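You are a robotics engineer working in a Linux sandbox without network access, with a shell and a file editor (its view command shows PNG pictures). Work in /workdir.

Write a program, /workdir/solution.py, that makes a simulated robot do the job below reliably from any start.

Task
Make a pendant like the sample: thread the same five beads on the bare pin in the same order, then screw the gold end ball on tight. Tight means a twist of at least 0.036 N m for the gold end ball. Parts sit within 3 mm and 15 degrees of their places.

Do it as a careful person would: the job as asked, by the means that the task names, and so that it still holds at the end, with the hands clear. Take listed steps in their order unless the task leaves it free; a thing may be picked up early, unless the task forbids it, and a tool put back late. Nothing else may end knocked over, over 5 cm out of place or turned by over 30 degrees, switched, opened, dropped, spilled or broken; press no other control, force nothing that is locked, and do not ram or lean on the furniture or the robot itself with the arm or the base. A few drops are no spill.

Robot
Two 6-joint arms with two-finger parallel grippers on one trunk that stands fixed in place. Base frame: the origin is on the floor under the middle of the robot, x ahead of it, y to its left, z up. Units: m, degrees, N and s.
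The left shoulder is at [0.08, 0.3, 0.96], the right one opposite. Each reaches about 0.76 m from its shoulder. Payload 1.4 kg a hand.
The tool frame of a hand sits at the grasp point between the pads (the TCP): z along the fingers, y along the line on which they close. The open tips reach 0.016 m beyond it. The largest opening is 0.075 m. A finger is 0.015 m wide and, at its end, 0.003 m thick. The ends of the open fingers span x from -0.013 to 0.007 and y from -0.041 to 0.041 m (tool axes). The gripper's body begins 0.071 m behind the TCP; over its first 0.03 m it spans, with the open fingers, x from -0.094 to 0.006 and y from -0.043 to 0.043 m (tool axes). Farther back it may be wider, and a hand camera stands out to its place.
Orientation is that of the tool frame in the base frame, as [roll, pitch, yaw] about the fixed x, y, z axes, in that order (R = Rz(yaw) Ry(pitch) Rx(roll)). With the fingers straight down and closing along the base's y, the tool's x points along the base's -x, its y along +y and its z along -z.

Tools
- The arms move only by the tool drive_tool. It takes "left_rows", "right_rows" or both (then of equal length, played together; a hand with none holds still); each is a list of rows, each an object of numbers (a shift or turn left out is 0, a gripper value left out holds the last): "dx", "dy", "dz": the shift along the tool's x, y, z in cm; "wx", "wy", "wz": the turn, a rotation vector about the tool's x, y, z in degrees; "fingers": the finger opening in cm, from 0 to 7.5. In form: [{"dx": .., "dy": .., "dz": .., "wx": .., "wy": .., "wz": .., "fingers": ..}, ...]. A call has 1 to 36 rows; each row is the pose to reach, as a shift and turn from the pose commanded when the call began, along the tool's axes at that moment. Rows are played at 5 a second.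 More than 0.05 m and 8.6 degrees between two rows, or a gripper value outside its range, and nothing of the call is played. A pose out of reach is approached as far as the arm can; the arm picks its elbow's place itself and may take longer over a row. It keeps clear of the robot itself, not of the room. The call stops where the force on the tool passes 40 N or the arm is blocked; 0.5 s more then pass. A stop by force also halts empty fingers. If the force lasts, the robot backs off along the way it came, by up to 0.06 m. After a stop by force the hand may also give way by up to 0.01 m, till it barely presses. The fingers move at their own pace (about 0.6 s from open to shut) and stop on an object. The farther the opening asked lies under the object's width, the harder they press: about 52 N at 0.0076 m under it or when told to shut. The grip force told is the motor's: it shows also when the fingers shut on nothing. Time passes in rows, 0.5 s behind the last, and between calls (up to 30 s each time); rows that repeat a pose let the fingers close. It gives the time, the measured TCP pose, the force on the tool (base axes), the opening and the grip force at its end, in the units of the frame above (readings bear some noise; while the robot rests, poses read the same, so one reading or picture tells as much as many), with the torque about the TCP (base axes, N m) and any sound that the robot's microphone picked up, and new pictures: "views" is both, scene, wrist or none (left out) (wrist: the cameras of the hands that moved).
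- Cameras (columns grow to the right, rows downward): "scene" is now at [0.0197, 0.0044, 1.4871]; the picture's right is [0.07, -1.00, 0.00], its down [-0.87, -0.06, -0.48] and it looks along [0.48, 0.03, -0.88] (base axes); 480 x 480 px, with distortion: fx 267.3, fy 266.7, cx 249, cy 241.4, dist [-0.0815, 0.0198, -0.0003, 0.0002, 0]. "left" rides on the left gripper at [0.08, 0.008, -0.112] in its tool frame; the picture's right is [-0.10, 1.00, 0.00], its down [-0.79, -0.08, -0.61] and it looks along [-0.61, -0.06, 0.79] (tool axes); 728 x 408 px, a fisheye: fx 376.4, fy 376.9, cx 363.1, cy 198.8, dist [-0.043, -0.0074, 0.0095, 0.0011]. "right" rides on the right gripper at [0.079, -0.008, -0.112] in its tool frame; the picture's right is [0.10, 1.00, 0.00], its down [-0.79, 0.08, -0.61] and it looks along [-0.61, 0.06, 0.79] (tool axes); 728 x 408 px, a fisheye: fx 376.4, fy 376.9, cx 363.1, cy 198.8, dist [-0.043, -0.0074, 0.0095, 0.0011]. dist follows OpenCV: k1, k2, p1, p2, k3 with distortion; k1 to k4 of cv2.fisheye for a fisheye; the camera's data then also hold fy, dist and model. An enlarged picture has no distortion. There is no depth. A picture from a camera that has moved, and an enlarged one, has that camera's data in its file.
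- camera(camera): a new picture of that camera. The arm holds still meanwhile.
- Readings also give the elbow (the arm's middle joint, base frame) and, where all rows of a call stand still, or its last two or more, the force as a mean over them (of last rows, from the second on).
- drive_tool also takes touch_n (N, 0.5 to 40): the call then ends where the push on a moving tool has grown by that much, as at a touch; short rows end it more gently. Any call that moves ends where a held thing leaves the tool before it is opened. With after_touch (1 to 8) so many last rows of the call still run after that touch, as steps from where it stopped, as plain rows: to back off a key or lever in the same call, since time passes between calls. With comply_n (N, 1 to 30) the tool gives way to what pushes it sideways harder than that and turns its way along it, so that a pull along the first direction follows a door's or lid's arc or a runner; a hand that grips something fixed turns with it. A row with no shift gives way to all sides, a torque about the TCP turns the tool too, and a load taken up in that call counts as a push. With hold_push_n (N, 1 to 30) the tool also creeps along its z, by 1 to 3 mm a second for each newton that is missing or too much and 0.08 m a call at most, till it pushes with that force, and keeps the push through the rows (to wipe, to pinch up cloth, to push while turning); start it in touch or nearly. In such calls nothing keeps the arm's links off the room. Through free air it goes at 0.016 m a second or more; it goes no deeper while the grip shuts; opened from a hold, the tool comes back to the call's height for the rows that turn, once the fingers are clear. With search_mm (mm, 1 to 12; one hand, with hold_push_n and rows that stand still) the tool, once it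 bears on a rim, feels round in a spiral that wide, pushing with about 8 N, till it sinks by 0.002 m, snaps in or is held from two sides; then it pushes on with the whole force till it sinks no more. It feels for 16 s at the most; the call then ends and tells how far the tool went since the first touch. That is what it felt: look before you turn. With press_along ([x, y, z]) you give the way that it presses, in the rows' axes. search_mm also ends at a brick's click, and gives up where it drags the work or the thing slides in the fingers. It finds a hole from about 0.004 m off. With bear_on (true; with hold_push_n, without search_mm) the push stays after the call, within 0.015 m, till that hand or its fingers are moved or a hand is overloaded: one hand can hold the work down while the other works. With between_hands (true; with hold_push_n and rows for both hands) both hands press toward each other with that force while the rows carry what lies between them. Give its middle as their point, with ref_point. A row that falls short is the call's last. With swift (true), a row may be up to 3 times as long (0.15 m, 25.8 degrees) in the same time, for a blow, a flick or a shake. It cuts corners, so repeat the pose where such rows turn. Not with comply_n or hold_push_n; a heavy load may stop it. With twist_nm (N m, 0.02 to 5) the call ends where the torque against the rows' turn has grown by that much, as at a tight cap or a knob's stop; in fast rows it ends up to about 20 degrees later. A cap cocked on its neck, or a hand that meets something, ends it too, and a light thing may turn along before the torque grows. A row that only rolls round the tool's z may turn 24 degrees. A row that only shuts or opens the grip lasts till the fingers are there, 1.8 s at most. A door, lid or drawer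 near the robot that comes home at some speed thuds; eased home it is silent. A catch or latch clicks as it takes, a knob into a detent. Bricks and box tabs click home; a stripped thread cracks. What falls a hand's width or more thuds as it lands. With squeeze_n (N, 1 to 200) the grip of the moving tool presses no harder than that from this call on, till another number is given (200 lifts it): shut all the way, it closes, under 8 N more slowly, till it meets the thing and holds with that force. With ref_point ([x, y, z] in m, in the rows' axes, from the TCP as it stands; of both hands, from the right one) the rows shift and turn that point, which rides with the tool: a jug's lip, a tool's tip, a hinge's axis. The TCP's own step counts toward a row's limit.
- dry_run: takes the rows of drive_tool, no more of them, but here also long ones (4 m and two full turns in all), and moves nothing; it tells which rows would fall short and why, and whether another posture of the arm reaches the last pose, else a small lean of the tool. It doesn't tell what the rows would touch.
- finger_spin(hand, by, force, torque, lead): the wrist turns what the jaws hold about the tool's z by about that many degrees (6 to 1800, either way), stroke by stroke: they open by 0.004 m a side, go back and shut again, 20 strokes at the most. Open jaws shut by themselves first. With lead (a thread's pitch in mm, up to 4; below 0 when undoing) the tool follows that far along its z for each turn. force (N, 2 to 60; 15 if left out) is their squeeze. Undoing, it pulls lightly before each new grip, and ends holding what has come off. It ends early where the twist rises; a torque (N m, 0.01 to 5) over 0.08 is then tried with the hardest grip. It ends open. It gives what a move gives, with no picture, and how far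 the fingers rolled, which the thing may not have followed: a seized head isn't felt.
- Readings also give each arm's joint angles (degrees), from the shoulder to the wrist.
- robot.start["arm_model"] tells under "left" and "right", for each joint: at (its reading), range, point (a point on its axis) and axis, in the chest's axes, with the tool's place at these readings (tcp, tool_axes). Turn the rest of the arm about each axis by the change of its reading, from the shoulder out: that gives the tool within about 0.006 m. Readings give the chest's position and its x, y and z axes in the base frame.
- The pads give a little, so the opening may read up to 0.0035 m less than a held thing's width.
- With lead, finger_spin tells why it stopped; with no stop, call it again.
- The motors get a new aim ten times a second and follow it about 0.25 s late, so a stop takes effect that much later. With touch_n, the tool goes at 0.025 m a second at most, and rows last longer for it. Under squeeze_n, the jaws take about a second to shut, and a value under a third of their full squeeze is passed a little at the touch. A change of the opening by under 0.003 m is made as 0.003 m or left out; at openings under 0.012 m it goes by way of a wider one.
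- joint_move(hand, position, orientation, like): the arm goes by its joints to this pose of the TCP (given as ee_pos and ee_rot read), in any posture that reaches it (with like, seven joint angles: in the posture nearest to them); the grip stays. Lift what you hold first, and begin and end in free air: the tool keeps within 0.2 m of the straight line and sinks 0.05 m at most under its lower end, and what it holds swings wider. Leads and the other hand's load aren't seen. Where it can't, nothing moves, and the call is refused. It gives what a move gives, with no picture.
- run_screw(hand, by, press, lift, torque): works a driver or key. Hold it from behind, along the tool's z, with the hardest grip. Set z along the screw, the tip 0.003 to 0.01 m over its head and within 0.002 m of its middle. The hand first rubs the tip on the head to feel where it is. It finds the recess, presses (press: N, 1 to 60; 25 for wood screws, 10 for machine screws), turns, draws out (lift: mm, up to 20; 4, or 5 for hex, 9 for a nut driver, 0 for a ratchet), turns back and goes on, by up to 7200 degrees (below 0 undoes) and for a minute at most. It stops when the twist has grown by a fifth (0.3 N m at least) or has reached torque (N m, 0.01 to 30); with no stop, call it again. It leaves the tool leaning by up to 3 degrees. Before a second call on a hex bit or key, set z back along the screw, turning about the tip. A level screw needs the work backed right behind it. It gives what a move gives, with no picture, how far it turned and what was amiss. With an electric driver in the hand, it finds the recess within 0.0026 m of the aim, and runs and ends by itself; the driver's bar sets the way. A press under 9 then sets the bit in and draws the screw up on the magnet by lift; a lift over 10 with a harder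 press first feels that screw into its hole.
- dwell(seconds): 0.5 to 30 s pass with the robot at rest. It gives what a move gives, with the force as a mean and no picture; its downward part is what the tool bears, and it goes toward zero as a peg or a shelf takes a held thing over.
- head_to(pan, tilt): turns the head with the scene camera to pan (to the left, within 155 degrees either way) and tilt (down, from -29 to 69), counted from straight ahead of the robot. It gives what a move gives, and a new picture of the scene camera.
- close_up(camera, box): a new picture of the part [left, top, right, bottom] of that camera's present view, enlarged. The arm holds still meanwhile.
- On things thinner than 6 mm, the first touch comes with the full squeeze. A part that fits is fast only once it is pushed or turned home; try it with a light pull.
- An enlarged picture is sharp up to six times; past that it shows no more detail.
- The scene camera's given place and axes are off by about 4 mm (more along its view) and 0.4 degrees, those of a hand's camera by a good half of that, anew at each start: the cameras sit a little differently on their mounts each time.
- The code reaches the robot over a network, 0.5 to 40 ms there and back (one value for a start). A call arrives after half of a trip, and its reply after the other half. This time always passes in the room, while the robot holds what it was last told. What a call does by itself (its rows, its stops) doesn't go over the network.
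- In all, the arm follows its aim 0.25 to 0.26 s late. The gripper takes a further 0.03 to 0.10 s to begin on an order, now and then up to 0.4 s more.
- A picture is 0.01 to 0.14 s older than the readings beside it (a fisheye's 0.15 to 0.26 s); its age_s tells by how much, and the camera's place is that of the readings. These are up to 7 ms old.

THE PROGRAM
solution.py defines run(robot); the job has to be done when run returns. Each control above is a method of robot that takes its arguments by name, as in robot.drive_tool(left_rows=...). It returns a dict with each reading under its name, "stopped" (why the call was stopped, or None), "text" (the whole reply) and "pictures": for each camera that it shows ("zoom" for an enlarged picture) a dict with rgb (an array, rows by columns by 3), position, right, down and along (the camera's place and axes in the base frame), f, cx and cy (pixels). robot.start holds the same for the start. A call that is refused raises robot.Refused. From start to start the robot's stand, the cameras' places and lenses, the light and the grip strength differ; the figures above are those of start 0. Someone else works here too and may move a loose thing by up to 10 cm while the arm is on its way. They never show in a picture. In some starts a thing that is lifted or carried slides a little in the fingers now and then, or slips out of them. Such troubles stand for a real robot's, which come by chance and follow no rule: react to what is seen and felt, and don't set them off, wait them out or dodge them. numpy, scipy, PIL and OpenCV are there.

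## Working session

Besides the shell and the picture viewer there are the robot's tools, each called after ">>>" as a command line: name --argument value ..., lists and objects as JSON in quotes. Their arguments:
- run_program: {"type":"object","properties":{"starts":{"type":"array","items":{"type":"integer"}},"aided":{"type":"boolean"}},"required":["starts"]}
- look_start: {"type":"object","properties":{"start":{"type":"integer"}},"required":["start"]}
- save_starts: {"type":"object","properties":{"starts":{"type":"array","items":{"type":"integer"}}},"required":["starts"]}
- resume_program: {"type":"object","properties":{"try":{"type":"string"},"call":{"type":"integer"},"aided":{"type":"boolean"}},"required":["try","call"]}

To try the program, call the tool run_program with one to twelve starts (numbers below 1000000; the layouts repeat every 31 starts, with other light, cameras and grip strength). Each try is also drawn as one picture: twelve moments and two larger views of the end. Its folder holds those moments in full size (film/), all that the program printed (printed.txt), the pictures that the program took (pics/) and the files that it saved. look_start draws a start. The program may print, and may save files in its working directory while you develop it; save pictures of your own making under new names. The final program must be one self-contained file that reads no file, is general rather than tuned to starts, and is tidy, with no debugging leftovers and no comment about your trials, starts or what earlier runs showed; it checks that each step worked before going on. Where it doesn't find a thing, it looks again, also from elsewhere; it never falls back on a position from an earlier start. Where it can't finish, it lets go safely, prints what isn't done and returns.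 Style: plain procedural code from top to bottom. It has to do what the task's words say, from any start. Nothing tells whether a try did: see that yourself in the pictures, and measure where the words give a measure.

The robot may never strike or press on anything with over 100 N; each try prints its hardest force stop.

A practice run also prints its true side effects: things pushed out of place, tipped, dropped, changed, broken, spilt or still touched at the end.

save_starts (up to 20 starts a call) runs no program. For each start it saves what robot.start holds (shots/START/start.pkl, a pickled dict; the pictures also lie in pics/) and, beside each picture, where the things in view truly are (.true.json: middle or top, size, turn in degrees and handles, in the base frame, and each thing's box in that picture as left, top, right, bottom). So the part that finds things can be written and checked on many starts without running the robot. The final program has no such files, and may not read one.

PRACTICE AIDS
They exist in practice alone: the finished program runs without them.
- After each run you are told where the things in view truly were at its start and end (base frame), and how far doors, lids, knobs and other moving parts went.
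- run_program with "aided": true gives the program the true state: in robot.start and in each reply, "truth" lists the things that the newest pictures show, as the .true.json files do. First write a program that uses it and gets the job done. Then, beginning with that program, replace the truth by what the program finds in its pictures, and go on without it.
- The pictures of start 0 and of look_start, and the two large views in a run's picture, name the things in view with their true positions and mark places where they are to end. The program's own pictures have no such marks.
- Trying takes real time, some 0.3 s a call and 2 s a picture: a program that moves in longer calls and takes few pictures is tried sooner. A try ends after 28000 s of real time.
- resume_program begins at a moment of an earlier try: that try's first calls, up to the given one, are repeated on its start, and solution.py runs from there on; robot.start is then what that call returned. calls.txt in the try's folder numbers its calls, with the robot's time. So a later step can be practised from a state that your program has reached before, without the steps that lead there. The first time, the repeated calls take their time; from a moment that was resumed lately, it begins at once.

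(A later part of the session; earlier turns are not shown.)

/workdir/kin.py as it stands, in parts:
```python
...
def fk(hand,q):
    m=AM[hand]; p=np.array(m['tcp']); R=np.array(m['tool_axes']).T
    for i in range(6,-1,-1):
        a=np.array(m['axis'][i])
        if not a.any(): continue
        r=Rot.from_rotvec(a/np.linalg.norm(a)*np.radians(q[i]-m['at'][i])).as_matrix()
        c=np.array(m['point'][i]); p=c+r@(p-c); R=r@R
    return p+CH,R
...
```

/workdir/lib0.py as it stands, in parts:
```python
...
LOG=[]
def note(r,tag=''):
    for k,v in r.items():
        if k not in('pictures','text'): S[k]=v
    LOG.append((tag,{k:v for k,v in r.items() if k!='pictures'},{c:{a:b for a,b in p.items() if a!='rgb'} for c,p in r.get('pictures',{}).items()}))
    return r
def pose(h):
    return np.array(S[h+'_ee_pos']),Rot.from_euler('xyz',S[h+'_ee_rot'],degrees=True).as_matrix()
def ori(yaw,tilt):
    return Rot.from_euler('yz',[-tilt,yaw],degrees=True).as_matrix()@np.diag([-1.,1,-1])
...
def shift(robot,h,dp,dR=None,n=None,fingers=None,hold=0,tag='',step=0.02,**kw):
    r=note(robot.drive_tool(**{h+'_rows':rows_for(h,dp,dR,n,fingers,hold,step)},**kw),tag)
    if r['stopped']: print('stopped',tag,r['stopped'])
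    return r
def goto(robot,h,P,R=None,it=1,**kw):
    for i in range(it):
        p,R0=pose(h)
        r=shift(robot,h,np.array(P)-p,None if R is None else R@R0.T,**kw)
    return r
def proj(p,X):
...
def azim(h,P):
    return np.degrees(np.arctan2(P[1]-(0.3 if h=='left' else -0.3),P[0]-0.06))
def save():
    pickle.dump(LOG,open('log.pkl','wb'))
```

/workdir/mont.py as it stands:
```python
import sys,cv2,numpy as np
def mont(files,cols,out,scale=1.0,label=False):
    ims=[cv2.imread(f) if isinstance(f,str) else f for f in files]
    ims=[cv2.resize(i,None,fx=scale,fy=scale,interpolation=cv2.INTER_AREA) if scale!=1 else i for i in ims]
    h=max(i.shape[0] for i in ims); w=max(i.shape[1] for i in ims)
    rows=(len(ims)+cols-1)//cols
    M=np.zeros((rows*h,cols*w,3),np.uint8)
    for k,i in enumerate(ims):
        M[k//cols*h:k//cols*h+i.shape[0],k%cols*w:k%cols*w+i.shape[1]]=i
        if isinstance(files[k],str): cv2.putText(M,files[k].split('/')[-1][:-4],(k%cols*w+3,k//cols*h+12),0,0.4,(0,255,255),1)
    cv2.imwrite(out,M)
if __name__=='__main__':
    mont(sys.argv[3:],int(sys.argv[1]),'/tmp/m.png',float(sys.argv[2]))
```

>>> run_program --starts '[1]' --aided true

```text
start 1: the program ran to its end; ended at 84 s after 110 calls; force stops 0; side effects: none; picture: runs/005_start1/film.png
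truly, at the start (base frame, m): green glass bead middle [0.505, 0.16, 0.824], turned -90.0 degrees; fluted silver bead middle [0.425, -0.06, 0.823], turned -90.0 degrees; white pearl bead middle [0.43, 0.205, 0.825], turned -90.0 degrees; pink glass bead middle [0.505, 0.205, 0.824], turned -90.0 degrees; black glass bead middle [0.43, 0.115, 0.823], turned -90.0 degrees; gold end ball middle [0.425, -0.105, 0.826], turned -90.0 degrees; blue glass bead middle [0.43, 0.16, 0.824], turned -90.0 degrees; packing drawer middle [0.553, 0.3, 0.699], slid to 0.0 (shut 0.0, open 0.28); sample pendant middle [0.525, -0.085, 0.861], turned -90.0 degrees; bare pendant pin middle [0.475, 0.05, 0.857], turned -90.0 degrees; bead board middle [0.475, 0.05, 0.816], turned -90.0 degrees; red glass bead middle [0.425, -0.015, 0.823], turned -90.0 degrees; terminal enter key middle [0.651, -0.124, 0.827], slid to -0.0 (shut 0.0, open 0.002); terminal zero key middle [0.651, -0.1, 0.827], slid to -0.0 (shut 0.0, open 0.002); terminal nine key middle [0.672, -0.124, 0.827], slid to -0.0 (shut 0.0, open 0.002); terminal clear key middle [0.651, -0.076, 0.827], slid to -0.0 (shut 0.0, open 0.002)
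truly, at the end (base frame, m): green glass bead middle [0.505, 0.16, 0.824], turned -90.0 degrees; fluted silver bead middle [0.425, -0.06, 0.823], turned -90.0 degrees; white pearl bead middle [0.43, 0.205, 0.825], turned -90.0 degrees; pink glass bead middle [0.505, 0.205, 0.824], turned -90.0 degrees; black glass bead middle [0.43, 0.115, 0.823], turned -90.0 degrees; gold end ball middle [0.425, -0.105, 0.826], turned -90.0 degrees; bare pendant pin middle [0.475, 0.05, 0.857], turned -90.0 degrees; blue glass bead middle [0.43, 0.16, 0.824], turned -90.0 degrees; bead board middle [0.475, 0.05, 0.816], turned -90.0 degrees; red glass bead middle [0.425, -0.015, 0.823], turned -90.0 degrees; sample pendant middle [0.525, -0.085, 0.861], turned -90.0 degrees; terminal clear key middle [0.651, -0.076, 0.827], slid to -0.0 (shut 0.0, open 0.002); pink gift card middle [0.68, 0.015, 0.8], turned -2.0 degrees; terminal zero key middle [0.651, -0.1, 0.827], slid to -0.0 (shut 0.0, open 0.002); terminal seven key middle [0.672, -0.076, 0.827], slid to -0.0 (shut 0.0, open 0.002); terminal enter key middle [0.651, -0.124, 0.827], slid to -0.0 (shut 0.0, open 0.002)
truly, parts that move: packing drawer slides from 0 (shut) to 280 (open) mm: 0 at the start, 0 to 0 on the way, 0 at the end; terminal enter key slides from 0 (shut) to 2 (open) mm: -0 at the start, -0 to -0 on the way, -0 at the end; terminal zero key slides from 0 (shut) to 2 (open) mm: -0 at the start, -0 to -0 on the way, -0 at the end; terminal nine key slides from 0 (shut) to 2 (open) mm: -0 at the start, -0 to -0 on the way, -0 at the end; terminal clear key slides from 0 (shut) to 2 (open) mm: -0 at the start, -0 to -0 on the way, -0 at the end; terminal seven key slides from 0 (shut) to 2 (open) mm: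 -0 at the start, -0 to -0 on the way, -0 at the end; terminal eight key slides from 0 (shut) to 2 (open) mm: -0 at the start, -0 to -0 on the way, -0 at the end
[ 0.2  0.  -3. ] [-0.6  0.2 -0.1] [-2.5, -3.3, -0.4]
[ 0.3 -0.2 -5.3] [-0.3  0.3 -0.1] [3.7, 3.1, -0.4]
[-0.7 -0.1 -5.3] [-0.5  0.4 -0.1] [1.6, 1.5, -0.7]
[ 0.1 -1.3 -1.2] [-0.2 -0.  -0. ] [5.2, 4.8, 0.1]
time: 13.6
left_ee_pos: [0.4194, 0.1337, 0.9373]
left_ee_rot: [-178.2, 22.8, 157.2]
left_wrist_force: [1.6, -0.7, 0.6]
left_moment: [0.0, 0.03, 0.01]
left_opening: 0.075
left_finger_force: 0.1
left_joint angles: [24.2, 16.3, 0.0, 96.0, 44.9, 88.7, 1.3]
left_elbow: [0.146, 0.2609, 1.213]
left hand out of reach, approached as far as the arm can: row 1 (row 1: the arm would meet the other arm; short by 0.018 m and 4.0 degrees)
right_ee_pos: [0.4749, 0.0496, 0.9265]
right_ee_rot: [-179.8, 30.2, -139.7]
right_wrist_force: [3.6, 1.6, 1.3]
right_moment: [-0.02, 0.01, -0.06]
right_opening: 0.016
right_finger_force: 0.1
right_joint angles: [40.2, 45.3, 0.0, 56.0, 48.4, 90.1, -0.1]
right_elbow: [0.2189, -0.166, 1.146]
left joints allow a turn about the tool's z of: [0.0, -120.0]
chest position: [-0.0001, -0.0001, 0.96]
chest axes: [[1.0, 0.0, 0.0], [0.0, 1.0, 0.0], [0.0, 0.0, 1.0]]
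head pan, tilt: [-5.2, 51.4]
right hand would fall short: row 1 (row 1: the arm would meet the other arm; short by 0.366 m and 0.0 degrees; no clear posture reaches the last pose from here)
```

```bash
cd /workdir; ls runs/005_start1 runs/005_start1/pics | tr '\n' ' '; python3 - <<'E'
import pickle,numpy as np
import matplotlib
E
python3 - <<'E'
import pickle,numpy as np
L=pickle.load(open('/workdir/runs/005_start1/log.pkl','rb'))
st=[l for l in L if l[0].startswith('step')]
p0=np.array(st[0][1]['right_ee_pos'])
for ax in range(3):
    s=st[ax*32:ax*32+32]
    P=(np.array([l[1]['right_ee_pos'] for l in s])-p0)*1000
    for k in range(3): print(ax,'xyz'[k],' '.join(f'{v:.1f}' for v in P[:,k]))
    print('  F',' '.join(f"{l[1]['right_wrist_force'][ax]:.0f}" for l in s))
print(st[0][1]['time'],st[1][1]['time'])
E
python3 mont.py 2 1 runs/005_start1/pics/{007,008,009,1}*.png 2>&1 | tail -1
```

```text
runs/005_start1: calls.txt film film.png log.pkl pics printed.txt solution.py  runs/005_start1/pics: 000_left.json 000_left.png 000_right.json 000_right.png 000_scene.json 000_scene.png 009_left.json 009_left.png 009_scene.json 009_scene.png 010_left.json 010_left.png 010_scene.json 010_scene.png 011_right.json 011_right.png 121_zoom.json 121_zoom.png 122_zoom.json 122_zoom.png 123_zoom.json 123_zoom.png 0 x 0.0 0.7 2.2 3.4 4.1 5.0 5.3 7.3 7.1 7.0 6.1 4.2 4.2 2.9 2.8 1.7 0.7 -0.2 -0.2 -0.2 -0.3 -0.3 -0.3 -0.4 -0.2 0.1 1.9 1.9 2.8 3.6 4.3 6.4
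0 y 0.0 -0.6 0.0 -0.2 0.1 0.0 -0.3 0.2 0.5 0.7 0.5 -0.4 -0.4 -0.4 -0.3 -1.3 -1.5 -1.5 -1.5 -1.4 -1.4 -1.4 -1.4 -1.4 -1.6 -1.8 -1.1 -1.0 -1.2 -1.0 -1.2 0.1
0 z 0.0 0.3 3.1 4.7 6.5 7.9 8.6 10.3 10.6 10.7 8.7 4.5 4.5 2.3 2.2 1.6 1.3 1.8 1.8 1.8 1.8 1.8 1.8 1.9 1.6 1.6 5.0 5.1 7.4 8.2 8.9 10.3
  F -3 -1 -1 -2 -4 -3 -4 -5 -2 0 2 2 2 4 3 3 4 4 3 3 3 4 3 3 1 -3 -2 -2 -5 -3 -4 -4
1 x 6.4 6.2 6.1 8.1 7.9 8.4 8.4 8.4 8.5 8.6 8.9 7.8 7.5 7.2 6.8 6.1 5.8 5.2 5.5 6.1 5.8 6.5 6.1 5.8 5.6 5.3 5.8 6.9 7.3 7.2 8.5 8.2
1 y 0.1 1.4 1.6 3.2 3.6 4.7 4.7 4.7 4.7 4.5 3.6 2.1 1.8 0.8 0.7 -0.4 -1.2 -3.0 -3.9 -4.8 -6.6 -7.3 -9.4 -10.1 -9.9 -9.6 -8.6 -7.0 -6.5 -5.3 -4.3 -3.9
1 z 10.4 10.7 10.8 12.4 12.6 13.2 13.3 13.3 13.7 13.4 13.2 9.8 8.3 6.5 5.5 2.8 2.2 1.4 1.3 1.3 1.3 1.3 2.2 1.6 1.4 1.4 2.8 6.1 7.5 8.4 11.7 11.8
  F -2 -3 -4 -4 -3 -2 -3 -3 3 -0 4 2 2 5 2 3 3 3 3 3 3 3 4 4 2 0 -0 -1 -3 -3 -2 -2
2 x 8.0 7.4 7.5 7.6 8.3 8.1 7.9 7.5 7.6 7.5 7.4 7.7 7.4 8.6 8.2 7.9 7.8 8.0 7.8 7.9 7.8 8.0 8.0 8.2 8.1 8.1 8.3 8.0 8.0 7.1 7.1 7.5
2 y -3.5 -3.5 -3.4 -3.6 -3.0 -3.2 -3.1 -3.4 -3.5 -3.3 -3.3 -2.6 -2.8 -2.9 -2.5 -2.8 -2.6 -2.7 -2.6 -2.6 -2.6 -2.4 -2.4 -2.2 -2.2 -2.2 -2.5 -2.2 -2.3 -3.0 -3.1 -2.5
2 z 12.8 13.6 15.0 16.0 18.0 19.8 19.9 19.6 19.7 19.4 19.5 19.8 17.8 17.7 17.9 14.4 13.4 12.2 11.3 9.5 8.4 8.1 8.1 8.0 7.9 7.8 7.9 7.9 8.1 7.7 7.5 10.9
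  F -1 -0 -1 -1 -1 -1 -0 -1 0 -1 -0 2 -0 2 0 0 0 0 1 0 1 1 0 1 0 -0 0 0 -0 -0 -1 -1
14.6 15.3
AttributeError: 'NoneType' object has no attribute 'shape'Traceback (most recent call last):
  File "<stdin>", line 2, in <module>
ModuleNotFoundError: No module named 'matplotlib'
```

```bash
cd /workdir; python3 mont.py 2 1 runs/005_start1/pics/{010_left,011_right,121_zoom,122_zoom,123_zoom,010_scene}.png
```

```text
(no output)
```

View /tmp/m.png

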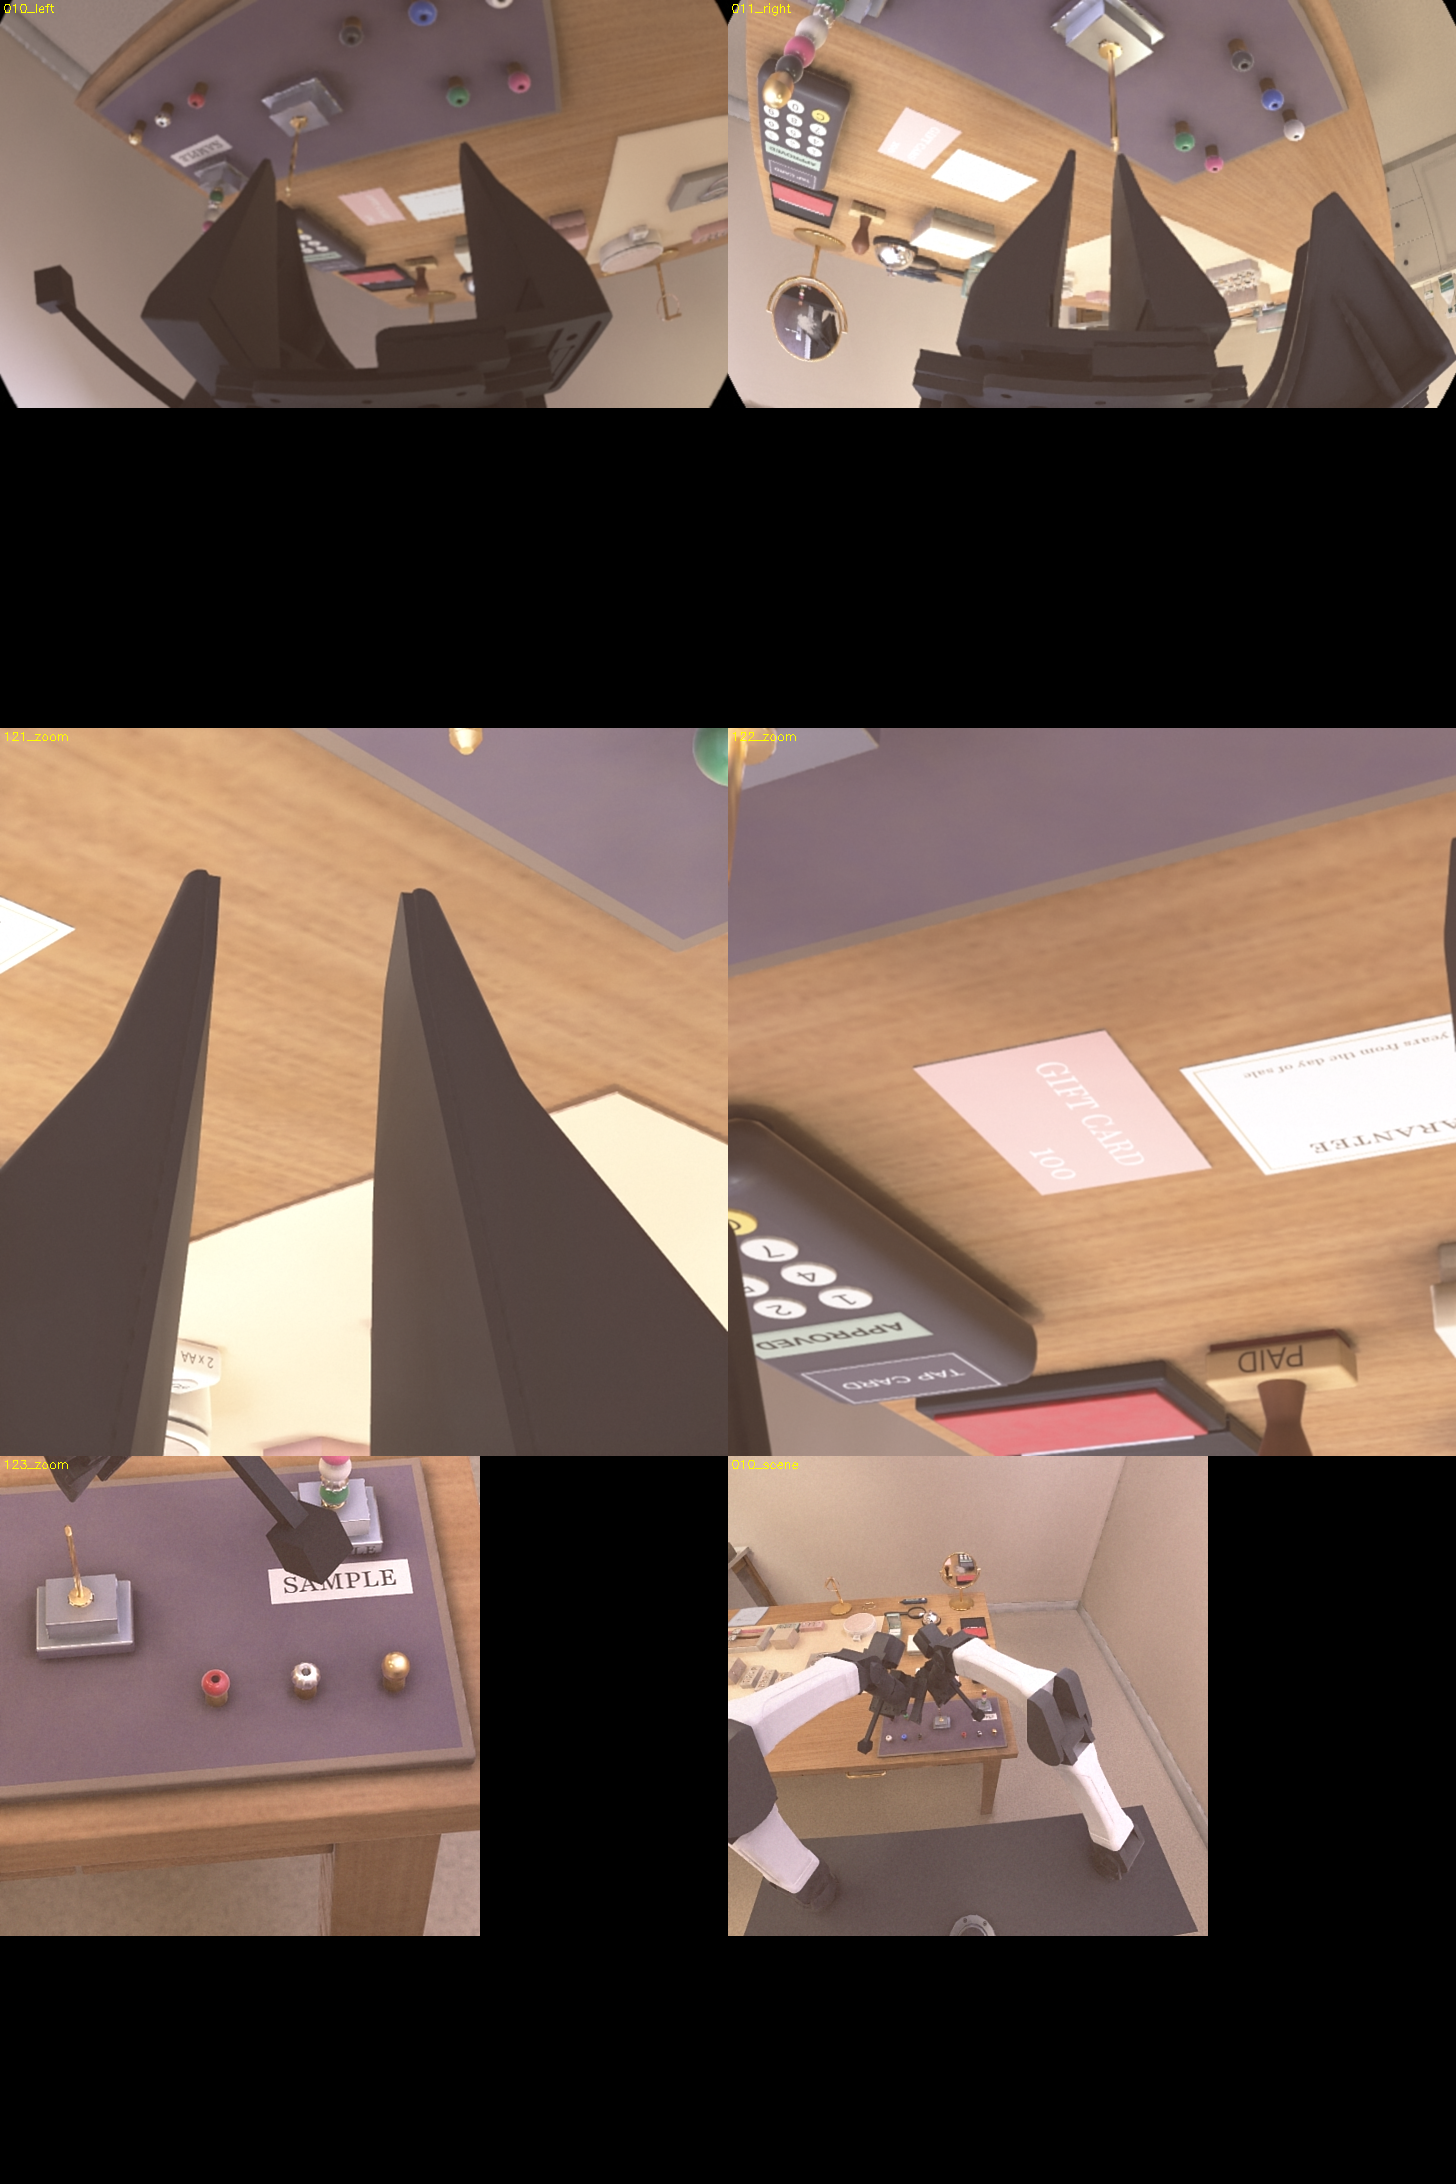

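```bash
cd /workdir; cat >> kin.py <<'E'
def jac(hand,q):
    p,R=fk(hand,q); J=[]
    for i in [0,1,3,4,5,6]:
        d=q.copy(); d[i]+=0.01
        p2,R2=fk(hand,d); J.append(np.r_[(p2-p)*1000,np.degrees(Rot.from_matrix(R2@R.T).as_rotvec())]/0.01)
    return np.array(J).T
E
python3 - <<'E'
import pickle,numpy as np
from kin import *
np.set_printoptions(linewidth=200,suppress=True,precision=2)
L=pickle.load(open('/workdir/runs/005_start1/log.pkl','rb'))
st=[l for l in L if l[0].startswith('step')]
q0=np.array(st[0][1]['right_joint angles']); J=jac('right',q0); print(J)
def P(l): return np.array(l[1]['right_ee_pos']),Rot.from_euler('xyz',l[1]['right_ee_rot'],degrees=True).as_matrix()
p0,R0=P(st[0]); c=np.zeros(6)
for k,l in enumerate(st[:64]):
    _,ax,sg=l[0].split()
    if k: c[int(ax)]+=int(sg)
    p,R=P(l); dq=np.linalg.solve(J,np.r_[(p-p0)*1000,np.degrees(Rot.from_matrix(R@R0.T).as_rotvec())])
    if k<32 or k%2: print(k,np.linalg.solve(J,c),dq, (np.array(l[1]['right_joint angles'])-q0)[[0,1,3,4,5,6]])
E
cat > e2.py <<'E'
def zoom_at(robot,h,X,half=60):
    p=note(robot.camera(camera=h))['pictures'][h]
    u,v=proj(p,X)
    return note(robot.close_up(camera=h,box=[int(u-half),int(max(0,v-half)),int(u+half),int(max(0,v-half)+2*half)]))
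def run(robot):
    note(robot.start)
    T={t['name']:np.array(t['centre']) for t in robot.start['truth']}
    pin=T['sample pendant']-[0.05,-0.135,0]; pin[2]=0.896
    for h in('left','right'):
        goto(robot,h,pose(h)[0]+[0,0,0.08])
    for h,n,tilt in [('left','green glass bead',30),('left','black glass bead',30),('left','white pearl bead',0),('right','gold end ball',30),('right','fluted silver bead',30)]:
        R=ori(azim(h,T[n]),tilt)
        goto(robot,h,T[n]+[0,0,0.11],R,fingers=0.03)
        goto(robot,h,T[n]+[0,0,0.035],R,it=2)
        zoom_at(robot,h,T[n],50)
        goto(robot,h,T[n]+[0,0,0.11],R)
    goto(robot,'left',[0.4,0.3,0.95])
    h='right'
    R=ori(azim(h,pin),40)
    goto(robot,h,pin+[0,0,0.06],R)
    goto(robot,h,pin+[0,0,0.02],R,it=2)
    zoom_at(robot,h,pin,40)
    zoom_at(robot,h,pin-[0,0,0.06],50)
    save()
E
cat lib0.py e2.py > solution.py
```

```text
[[-6.11 -0.45 -2.93 -3.06  1.87 -0.5 ]
 [ 7.24 -0.38 -2.47 -2.59 -2.22  0.59]
 [ 0.   -9.13 -5.84 -1.45  0.01 -0.  ]
 [ 0.   -0.65 -0.65 -0.65 -0.66  0.39]
 [-0.    0.76  0.76  0.76 -0.56  0.32]
 [ 1.   -0.   -0.   -0.   -0.5  -0.86]]
0 [ 0. -0. -0.  0. -0. -0.] [ 0. -0. -0.  0. -0. -0.] [0. 0. 0. 0. 0. 0.]
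1 [-0.07  0.25 -0.43  0.18 -0.04 -0.06] [-0.1   0.05 -0.16  0.11  0.    0.  ] [-0.1 -0.1  0.   0.   0.  -0.1]
2 [-0.15  0.49 -0.86  0.37 -0.07 -0.13] [-0.16  0.06 -0.67  0.22 -0.08 -0.14] [-0.1 -0.1 -0.5  0.1  0.  -0.1]
3 [-0.22  0.74 -1.29  0.55 -0.11 -0.19] [-0.24  0.07 -0.99  0.32 -0.02 -0.2 ] [-0.2 -0.1 -0.8  0.3 -0.1 -0.3]
4 [-0.3   0.99 -1.72  0.73 -0.15 -0.26] [-0.26 -0.07 -1.07  0.23 -0.04 -0.23] [-0.2 -0.1 -1.2  0.4  0.  -0.3]
5 [-0.37  1.23 -2.15  0.92 -0.19 -0.32] [-0.34  0.15 -1.77  0.71 -0.07 -0.29] [-0.3  0.1 -1.7  0.7  0.  -0.4]
6 [-0.45  1.48 -2.58  1.1  -0.22 -0.39] [-0.36  0.04 -1.7   0.66 -0.04 -0.4 ] [-0.4  0.1 -1.9  0.8 -0.1 -0.4]
7 [-0.52  1.72 -3.01  1.29 -0.26 -0.45] [-0.47  0.4  -2.64  1.04 -0.09 -0.49] [-0.4  0.5 -2.8  1.2 -0.1 -0.5]
8 [-0.45  1.48 -2.58  1.1  -0.22 -0.39] [-0.43  0.42 -2.74  1.12 -0.07 -0.45] [-0.4  0.5 -2.8  1.2 -0.1 -0.5]
9 [-0.37  1.23 -2.15  0.92 -0.19 -0.32] [-0.4   0.44 -2.8   1.16 -0.06 -0.43] [-0.4  0.5 -2.9  1.2 -0.1 -0.5]
10 [-0.3   0.99 -1.72  0.73 -0.15 -0.26] [-0.36  0.54 -2.62  1.18 -0.09 -0.48] [-0.3  0.5 -2.5  1.2 -0.1 -0.5]
11 [-0.22  0.74 -1.29  0.55 -0.11 -0.19] [-0.3   0.62 -2.    1.08 -0.05 -0.43] [-0.3  0.4 -1.7  0.9 -0.1 -0.5]
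12 [-0.15  0.49 -0.86  0.37 -0.07 -0.13] [-0.3   0.62 -2.    1.08 -0.05 -0.43] [-0.3  0.5 -1.7  0.9 -0.1 -0.5]
13 [-0.07  0.25 -0.43  0.18 -0.04 -0.06] [-0.2   0.53 -1.41  0.78 -0.   -0.35] [-0.2  0.4 -1.2  0.7  0.  -0.4]
14 [ 0. -0. -0.  0. -0. -0.] [-0.2   0.52 -1.38  0.75 -0.05 -0.43] [-0.2  0.4 -1.3  0.7  0.  -0.4]
15 [ 0.07 -0.25  0.43 -0.18  0.04  0.06] [-0.2   0.17 -0.65  0.49 -0.05 -0.43] [-0.2  0.1 -0.5  0.5  0.  -0.4]
16 [ 0.15 -0.49  0.86 -0.37  0.07  0.13] [-0.14 -0.12 -0.08  0.2  -0.02 -0.38] [-0.1 -0.2  0.   0.2  0.  -0.4]
17 [ 0.22 -0.74  1.29 -0.55  0.11  0.19] [-0.09 -0.34  0.19  0.15 -0.04 -0.42] [-0.1 -0.4  0.3  0.1  0.  -0.4]
18 [ 0.3  -0.99  1.72 -0.73  0.15  0.26] [-0.09 -0.34  0.19  0.15 -0.04 -0.42] [ 0.  -0.4  0.3  0.1  0.  -0.4]
19 [ 0.37 -1.23  2.15 -0.92  0.19  0.32] [-0.08 -0.32  0.15  0.17 -0.04 -0.41] [ 0.  -0.4  0.3  0.1  0.  -0.4]
20 [ 0.45 -1.48  2.58 -1.1   0.22  0.39] [-0.07 -0.34  0.19  0.15 -0.04 -0.41] [ 0.  -0.4  0.3  0.1  0.  -0.4]
21 [ 0.52 -1.72  3.01 -1.29  0.26  0.45] [-0.07 -0.34  0.19  0.15 -0.04 -0.41] [ 0.  -0.5  0.4  0.1  0.  -0.4]
22 [ 0.6  -1.97  3.44 -1.47  0.3   0.51] [-0.07 -0.34  0.19  0.15 -0.04 -0.41] [ 0.  -0.5  0.4  0.1  0.  -0.4]
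23 [ 0.67 -2.22  3.87 -1.65  0.34  0.58] [-0.06 -0.37  0.21  0.16 -0.03 -0.4 ] [ 0.  -0.5  0.4  0.1  0.  -0.4]
24 [ 0.6  -1.97  3.44 -1.47  0.3   0.51] [-0.1  -0.23  0.01  0.32 -0.05 -0.43] [-0.1 -0.5  0.4  0.1  0.  -0.4]
25 [ 0.52 -1.72  3.01 -1.29  0.26  0.45] [-0.13 -0.33  0.21  0.11 -0.01 -0.37] [-0.1 -0.4  0.4  0.1  0.  -0.4]
26 [ 0.45 -1.48  2.58 -1.1   0.22  0.39] [-0.2  -0.35 -0.35  0.21 -0.05 -0.43] [-0.1 -0.5 -0.2  0.1 -0.1 -0.5]
27 [ 0.37 -1.23  2.15 -0.92  0.19  0.32] [-0.19 -0.33 -0.42  0.25 -0.05 -0.42] [-0.1 -0.5 -0.2  0.1 -0.1 -0.5]
28 [ 0.3  -0.99  1.72 -0.73  0.15  0.26] [-0.27 -0.38 -0.78  0.46 -0.04 -0.4 ] [-0.2 -0.4 -0.7  0.4  0.  -0.5]
29 [ 0.22 -0.74  1.29 -0.55  0.11  0.19] [-0.31 -0.13 -1.4   0.83 -0.06 -0.44] [-0.3 -0.3 -1.2  0.7  0.  -0.5]
30 [ 0.15 -0.49  0.86 -0.37  0.07  0.13] [-0.38  0.01 -1.8   1.1  -0.09 -0.5 ] [-0.3 -0.1 -1.7  1.1  0.  -0.5]
31 [ 0.07 -0.25  0.43 -0.18  0.04  0.06] [-0.41  0.42 -2.75  1.32 -0.06 -0.44] [-0.4  0.4 -2.7  1.3  0.  -0.5]
33 [ 0.25  0.17 -0.3   0.13  0.13  0.22] [-0.26  0.51 -2.97  1.35  0.06 -0.39] [-0.3  0.5 -3.   1.4  0.  -0.5]
35 [ 0.43  0.59 -1.02  0.44  0.21  0.37] [-0.25  0.99 -4.08  1.69  0.02 -0.47] [-0.2  1.  -4.2  1.8  0.  -0.5]
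37 [ 0.6   1.   -1.75  0.75  0.3   0.52] [-0.14  1.38 -4.95  2.17  0.07 -0.37] [-0.1  1.4 -5.   2.2  0.  -0.5]
39 [ 0.78  1.42 -2.48  1.06  0.39  0.67] [-0.14  1.38 -4.98  2.19  0.07 -0.37] [-0.1  1.4 -5.   2.2  0.  -0.5]
41 [ 0.6   1.   -1.75  0.75  0.3   0.52] [-0.17  1.39 -5.02  2.22  0.05 -0.4 ] [-0.2  1.4 -5.   2.2  0.  -0.5]
43 [ 0.43  0.59 -1.02  0.44  0.21  0.37] [-0.35  1.31 -4.21  2.   -0.08 -0.47] [-0.3  1.4 -4.4  2.1  0.  -0.5]
45 [ 0.25  0.17 -0.3   0.13  0.13  0.22] [-0.44  1.37 -3.7   1.83 -0.17 -0.47] [-0.4  1.3 -3.7  1.9 -0.1 -0.5]
47 [ 0.07 -0.25  0.43 -0.18  0.04  0.06] [-0.46  1.32 -2.92  1.49 -0.18 -0.49] [-0.4  1.2 -2.9  1.5 -0.2 -0.5]
49 [-0.1  -0.66  1.16 -0.49 -0.05 -0.09] [-0.63  0.81 -1.76  1.05 -0.27 -0.63] [-0.6  0.7 -1.7  1.  -0.3 -0.7]
51 [-0.28 -1.08  1.88 -0.81 -0.14 -0.24] [-0.89  0.65 -1.46  0.91 -0.5  -0.85] [-0.8  0.5 -1.3  0.9 -0.4 -0.9]
53 [-0.45 -1.5   2.61 -1.12 -0.23 -0.39] [-1.14  0.1  -0.47  0.37 -0.62 -1.07] [-1.1  0.  -0.5  0.5 -0.5 -1.1]
55 [-0.63 -1.91  3.34 -1.43 -0.32 -0.54] [-1.32 -0.65  0.78 -0.13 -0.66 -1.14] [-1.3 -0.7  0.9 -0.1 -0.6 -1.2]
57 [-0.45 -1.5   2.61 -1.12 -0.23 -0.39] [-1.25 -0.68  0.86 -0.19 -0.68 -1.17] [-1.2 -0.7  0.8 -0.1 -0.6 -1.2]
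59 [-0.28 -1.08  1.88 -0.81 -0.14 -0.24] [-1.12 -0.6  -0.11  0.01 -0.56 -1.13] [-1.1 -0.7  0.   0.  -0.6 -1.2]
61 [-0.1  -0.66  1.16 -0.49 -0.05 -0.09] [-1.   -0.53 -0.65  0.18 -0.56 -1.12] [-1.  -0.6 -0.5  0.1 -0.6 -1.1]
63 [ 0.07 -0.25  0.43 -0.18  0.04  0.06] [-0.95 -0.48 -1.39  0.46 -0.54 -1.07] [-0.9 -0.5 -1.3  0.4 -0.6 -1.1]
```

>>> run_program --starts '[1]' --aided true

```text
start 1: the program ran to its end; ended at 36 s after 40 calls; force stops 0; side effects: none; picture: runs/006_start1/film.png
truly, at the start (base frame, m): green glass bead middle [0.505, 0.16, 0.824], turned -90.0 degrees; fluted silver bead middle [0.425, -0.06, 0.823], turned -90.0 degrees; white pearl bead middle [0.43, 0.205, 0.825], turned -90.0 degrees; pink glass bead middle [0.505, 0.205, 0.824], turned -90.0 degrees; black glass bead middle [0.43, 0.115, 0.823], turned -90.0 degrees; gold end ball middle [0.425, -0.105, 0.826], turned -90.0 degrees; blue glass bead middle [0.43, 0.16, 0.824], turned -90.0 degrees; packing drawer middle [0.553, 0.3, 0.699], slid to 0.0 (shut 0.0, open 0.28); sample pendant middle [0.525, -0.085, 0.861], turned -90.0 degrees; bare pendant pin middle [0.475, 0.05, 0.857], turned -90.0 degrees; bead board middle [0.475, 0.05, 0.816], turned -90.0 degrees; red glass bead middle [0.425, -0.015, 0.823], turned -90.0 degrees; terminal enter key middle [0.651, -0.124, 0.827], slid to -0.0 (shut 0.0, open 0.002); terminal zero key middle [0.651, -0.1, 0.827], slid to -0.0 (shut 0.0, open 0.002); terminal nine key middle [0.672, -0.124, 0.827], slid to -0.0 (shut 0.0, open 0.002); terminal clear key middle [0.651, -0.076, 0.827], slid to -0.0 (shut 0.0, open 0.002)
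truly, at the end (base frame, m): green glass bead middle [0.505, 0.16, 0.824], turned -90.0 degrees; fluted silver bead middle [0.425, -0.06, 0.823], turned -90.0 degrees; white pearl bead middle [0.43, 0.205, 0.825], turned -90.0 degrees; pink glass bead middle [0.505, 0.205, 0.824], turned -90.0 degrees; black glass bead middle [0.43, 0.115, 0.823], turned -90.0 degrees; gold end ball middle [0.425, -0.105, 0.826], turned -90.0 degrees; bare pendant pin middle [0.475, 0.05, 0.857], turned -90.0 degrees; bead board middle [0.475, 0.05, 0.816], turned -90.0 degrees; red glass bead middle [0.425, -0.015, 0.823], turned -90.0 degrees; sample pendant middle [0.525, -0.085, 0.861], turned -90.0 degrees; blue glass bead middle [0.43, 0.16, 0.824], turned -90.0 degrees; terminal clear key middle [0.651, -0.076, 0.827], slid to -0.0 (shut 0.0, open 0.002); pink gift card middle [0.68, 0.015, 0.8], turned -2.0 degrees; terminal zero key middle [0.651, -0.1, 0.827], slid to -0.0 (shut 0.0, open 0.002); terminal seven key middle [0.672, -0.076, 0.827], slid to -0.0 (shut 0.0, open 0.002); terminal enter key middle [0.651, -0.124, 0.827], slid to -0.0 (shut 0.0, open 0.002)
truly, parts that move: packing drawer slides from 0 (shut) to 280 (open) mm: 0 at the start, 0 to 0 on the way, 0 at the end; terminal enter key slides from 0 (shut) to 2 (open) mm: -0 at the start, -0 to -0 on the way, -0 at the end; terminal zero key slides from 0 (shut) to 2 (open) mm: -0 at the start, -0 to -0 on the way, -0 at the end; terminal nine key slides from 0 (shut) to 2 (open) mm: -0 at the start, -0 to -0 on the way, -0 at the end; terminal clear key slides from 0 (shut) to 2 (open) mm: -0 at the start, -0 to -0 on the way, -0 at the end; terminal seven key slides from 0 (shut) to 2 (open) mm: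 -0 at the start, -0 to -0 on the way, -0 at the end; pink ring box lid turns from 0 (shut) to 100 (open) degrees: -0 at the start, -0 to -0 on the way, -0 at the end; terminal eight key slides from 0 (shut) to 2 (open) mm: -0 at the start, -0 to -0 on the way, -0 at the end
```

```bash
cd /workdir; python3 mont.py 3 0.75 runs/006_start1/pics/*zoom.png runs/006_start1/pics/$(ls runs/006_start1/pics | grep right.png | tail -1); ls runs/006_start1/pics | grep png | tr '\n' ' '
```

```text
000_left.png 000_right.png 000_scene.png 007_left.png 008_zoom.png 014_left.png 015_zoom.png 021_left.png 022_zoom.png 028_right.png 029_zoom.png 035_right.png 036_zoom.png 043_right.png 044_zoom.png 045_right.png 046_zoom.png 
```

View /tmp/m.png

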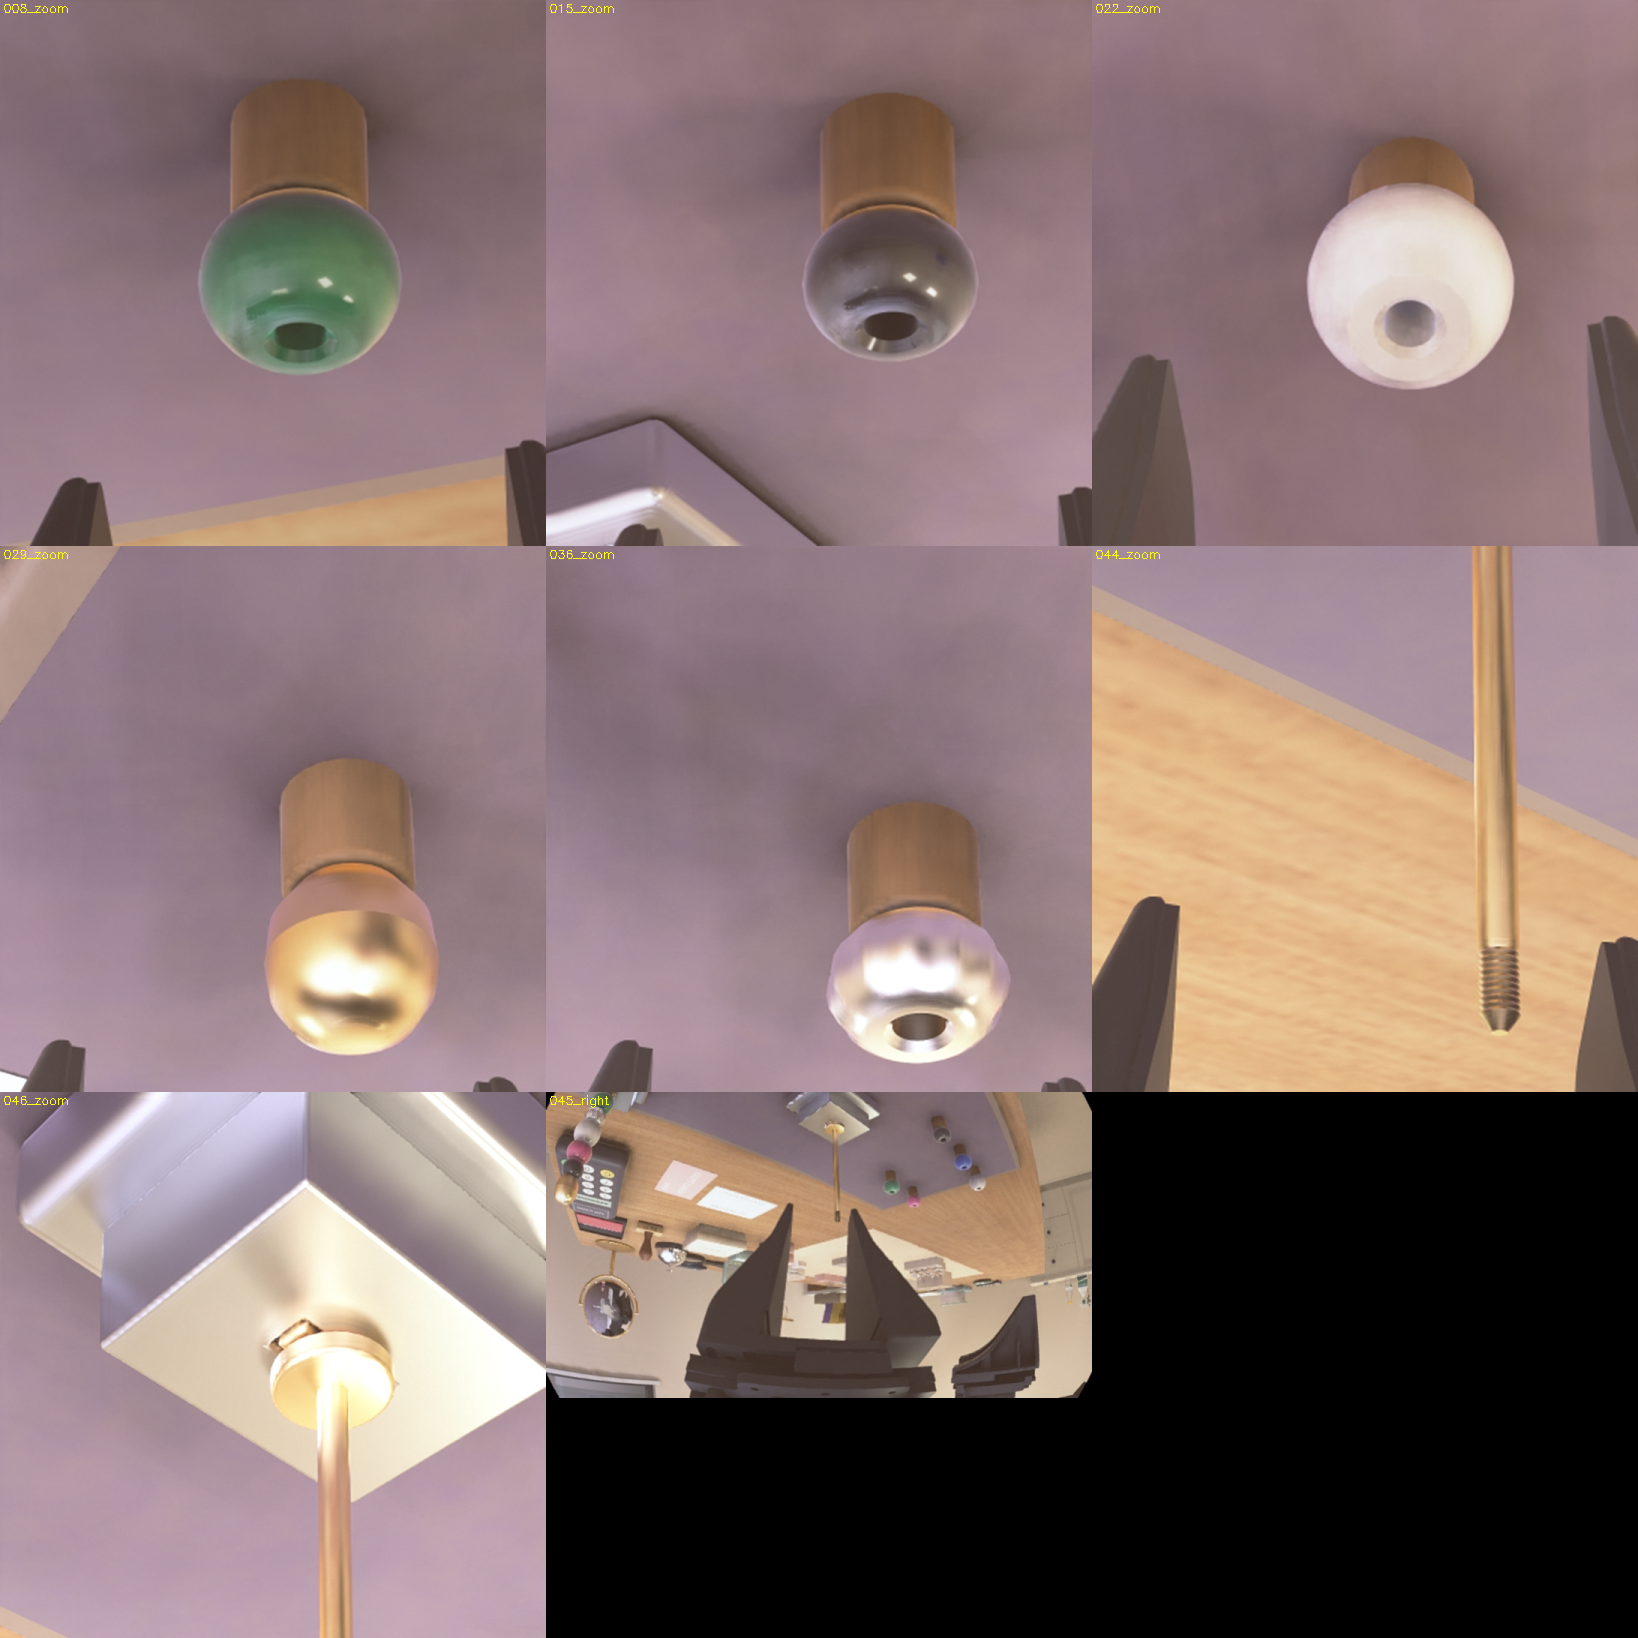

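```bash
cd /workdir; cat > e3.py <<'E'
def run(robot):
    note(robot.start)
    pin=np.array([0.475,0.05,0.896])
    h='right'
    goto(robot,h,pose(h)[0]+[0,0,0.08])
    R=ori(azim(h,pin),35)
    goto(robot,h,pin+[0,0,0.06],R,fingers=0.04)
    goto(robot,h,pin+[0,0,0.035],R,it=2)
    rng=np.random.default_rng(0)
    def step(d,tag,n=1,hold=0):
        d=np.array(d)*0.001
        shift(robot,h,d,n=n,hold=hold,tag=(tag,d))
    for ax in range(3):
        for sg in [1]*10+[-1]*20+[1]*10:
            step(np.eye(3)[ax]*sg*(0.7 if ax<2 else 1),'ramp')
    c=np.zeros(3)
    for i in range(100):
        t=rng.normal(0,3,3); step(t-c,'rand',n=2); c=t
    step(-c,'rand')
    for i in range(8):
        step([rng.normal(0,3),rng.normal(0,3),20],'up',n=3)
        d=LOG[-1][0][1]*1000
        step([-d[0],-d[1],0],'up',n=2)
        step([0,0,-14],'down',n=4)
        note(robot.close_up(camera=h,box=[300,0,420,120]),'zoom')
        step([0,0,-6],'down',n=3)
        note(robot.close_up(camera=h,box=[300,0,420,120]),'zoom')
    for i in range(3):
        note(robot.dwell(seconds=3),('dwell',np.zeros(3)))
    save()
E
cat lib0.py e3.py > solution.py
```

```text
(no output)
```

>>> run_program --starts '[1]'

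```text
start 1: the program ran to its end; ended at 236 s after 276 calls; force stops 0; side effects: none; picture: runs/007_start1/film.png
truly, at the start (base frame, m): green glass bead middle [0.505, 0.16, 0.824], turned -90.0 degrees; fluted silver bead middle [0.425, -0.06, 0.823], turned -90.0 degrees; white pearl bead middle [0.43, 0.205, 0.825], turned -90.0 degrees; pink glass bead middle [0.505, 0.205, 0.824], turned -90.0 degrees; black glass bead middle [0.43, 0.115, 0.823], turned -90.0 degrees; gold end ball middle [0.425, -0.105, 0.826], turned -90.0 degrees; blue glass bead middle [0.43, 0.16, 0.824], turned -90.0 degrees; packing drawer middle [0.553, 0.3, 0.699], slid to 0.0 (shut 0.0, open 0.28); sample pendant middle [0.525, -0.085, 0.861], turned -90.0 degrees; bare pendant pin middle [0.475, 0.05, 0.857], turned -90.0 degrees; bead board middle [0.475, 0.05, 0.816], turned -90.0 degrees; red glass bead middle [0.425, -0.015, 0.823], turned -90.0 degrees; terminal enter key middle [0.651, -0.124, 0.827], slid to -0.0 (shut 0.0, open 0.002); terminal zero key middle [0.651, -0.1, 0.827], slid to -0.0 (shut 0.0, open 0.002); terminal nine key middle [0.672, -0.124, 0.827], slid to -0.0 (shut 0.0, open 0.002); terminal clear key middle [0.651, -0.076, 0.827], slid to -0.0 (shut 0.0, open 0.002)
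truly, at the end (base frame, m): green glass bead middle [0.505, 0.16, 0.824], turned -90.0 degrees; fluted silver bead middle [0.425, -0.06, 0.823], turned -90.0 degrees; white pearl bead middle [0.43, 0.205, 0.825], turned -90.0 degrees; pink glass bead middle [0.505, 0.205, 0.824], turned -90.0 degrees; black glass bead middle [0.43, 0.115, 0.823], turned -90.0 degrees; gold end ball middle [0.425, -0.105, 0.826], turned -90.0 degrees; bare pendant pin middle [0.475, 0.05, 0.857], turned -90.0 degrees; bead board middle [0.475, 0.05, 0.816], turned -90.0 degrees; red glass bead middle [0.425, -0.015, 0.823], turned -90.0 degrees; sample pendant middle [0.525, -0.085, 0.861], turned -90.0 degrees; blue glass bead middle [0.43, 0.16, 0.824], turned -90.0 degrees; terminal clear key middle [0.651, -0.076, 0.827], slid to -0.0 (shut 0.0, open 0.002); pink gift card middle [0.68, 0.015, 0.8], turned -2.0 degrees; terminal zero key middle [0.651, -0.1, 0.827], slid to -0.0 (shut 0.0, open 0.002); packing drawer middle [0.553, 0.3, 0.699], slid to 0.0 (shut 0.0, open 0.28); terminal seven key middle [0.672, -0.076, 0.827], slid to -0.0 (shut 0.0, open 0.002)
truly, parts that move: packing drawer slides from 0 (shut) to 280 (open) mm: 0 at the start, 0 to 0 on the way, 0 at the end; terminal enter key slides from 0 (shut) to 2 (open) mm: -0 at the start, -0 to -0 on the way, -0 at the end; terminal zero key slides from 0 (shut) to 2 (open) mm: -0 at the start, -0 to -0 on the way, -0 at the end; terminal nine key slides from 0 (shut) to 2 (open) mm: -0 at the start, -0 to -0 on the way, -0 at the end; terminal clear key slides from 0 (shut) to 2 (open) mm: -0 at the start, -0 to -0 on the way, -0 at the end; terminal seven key slides from 0 (shut) to 2 (open) mm: -0 at the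 start, -0 to -0 on the way, -0 at the end
```

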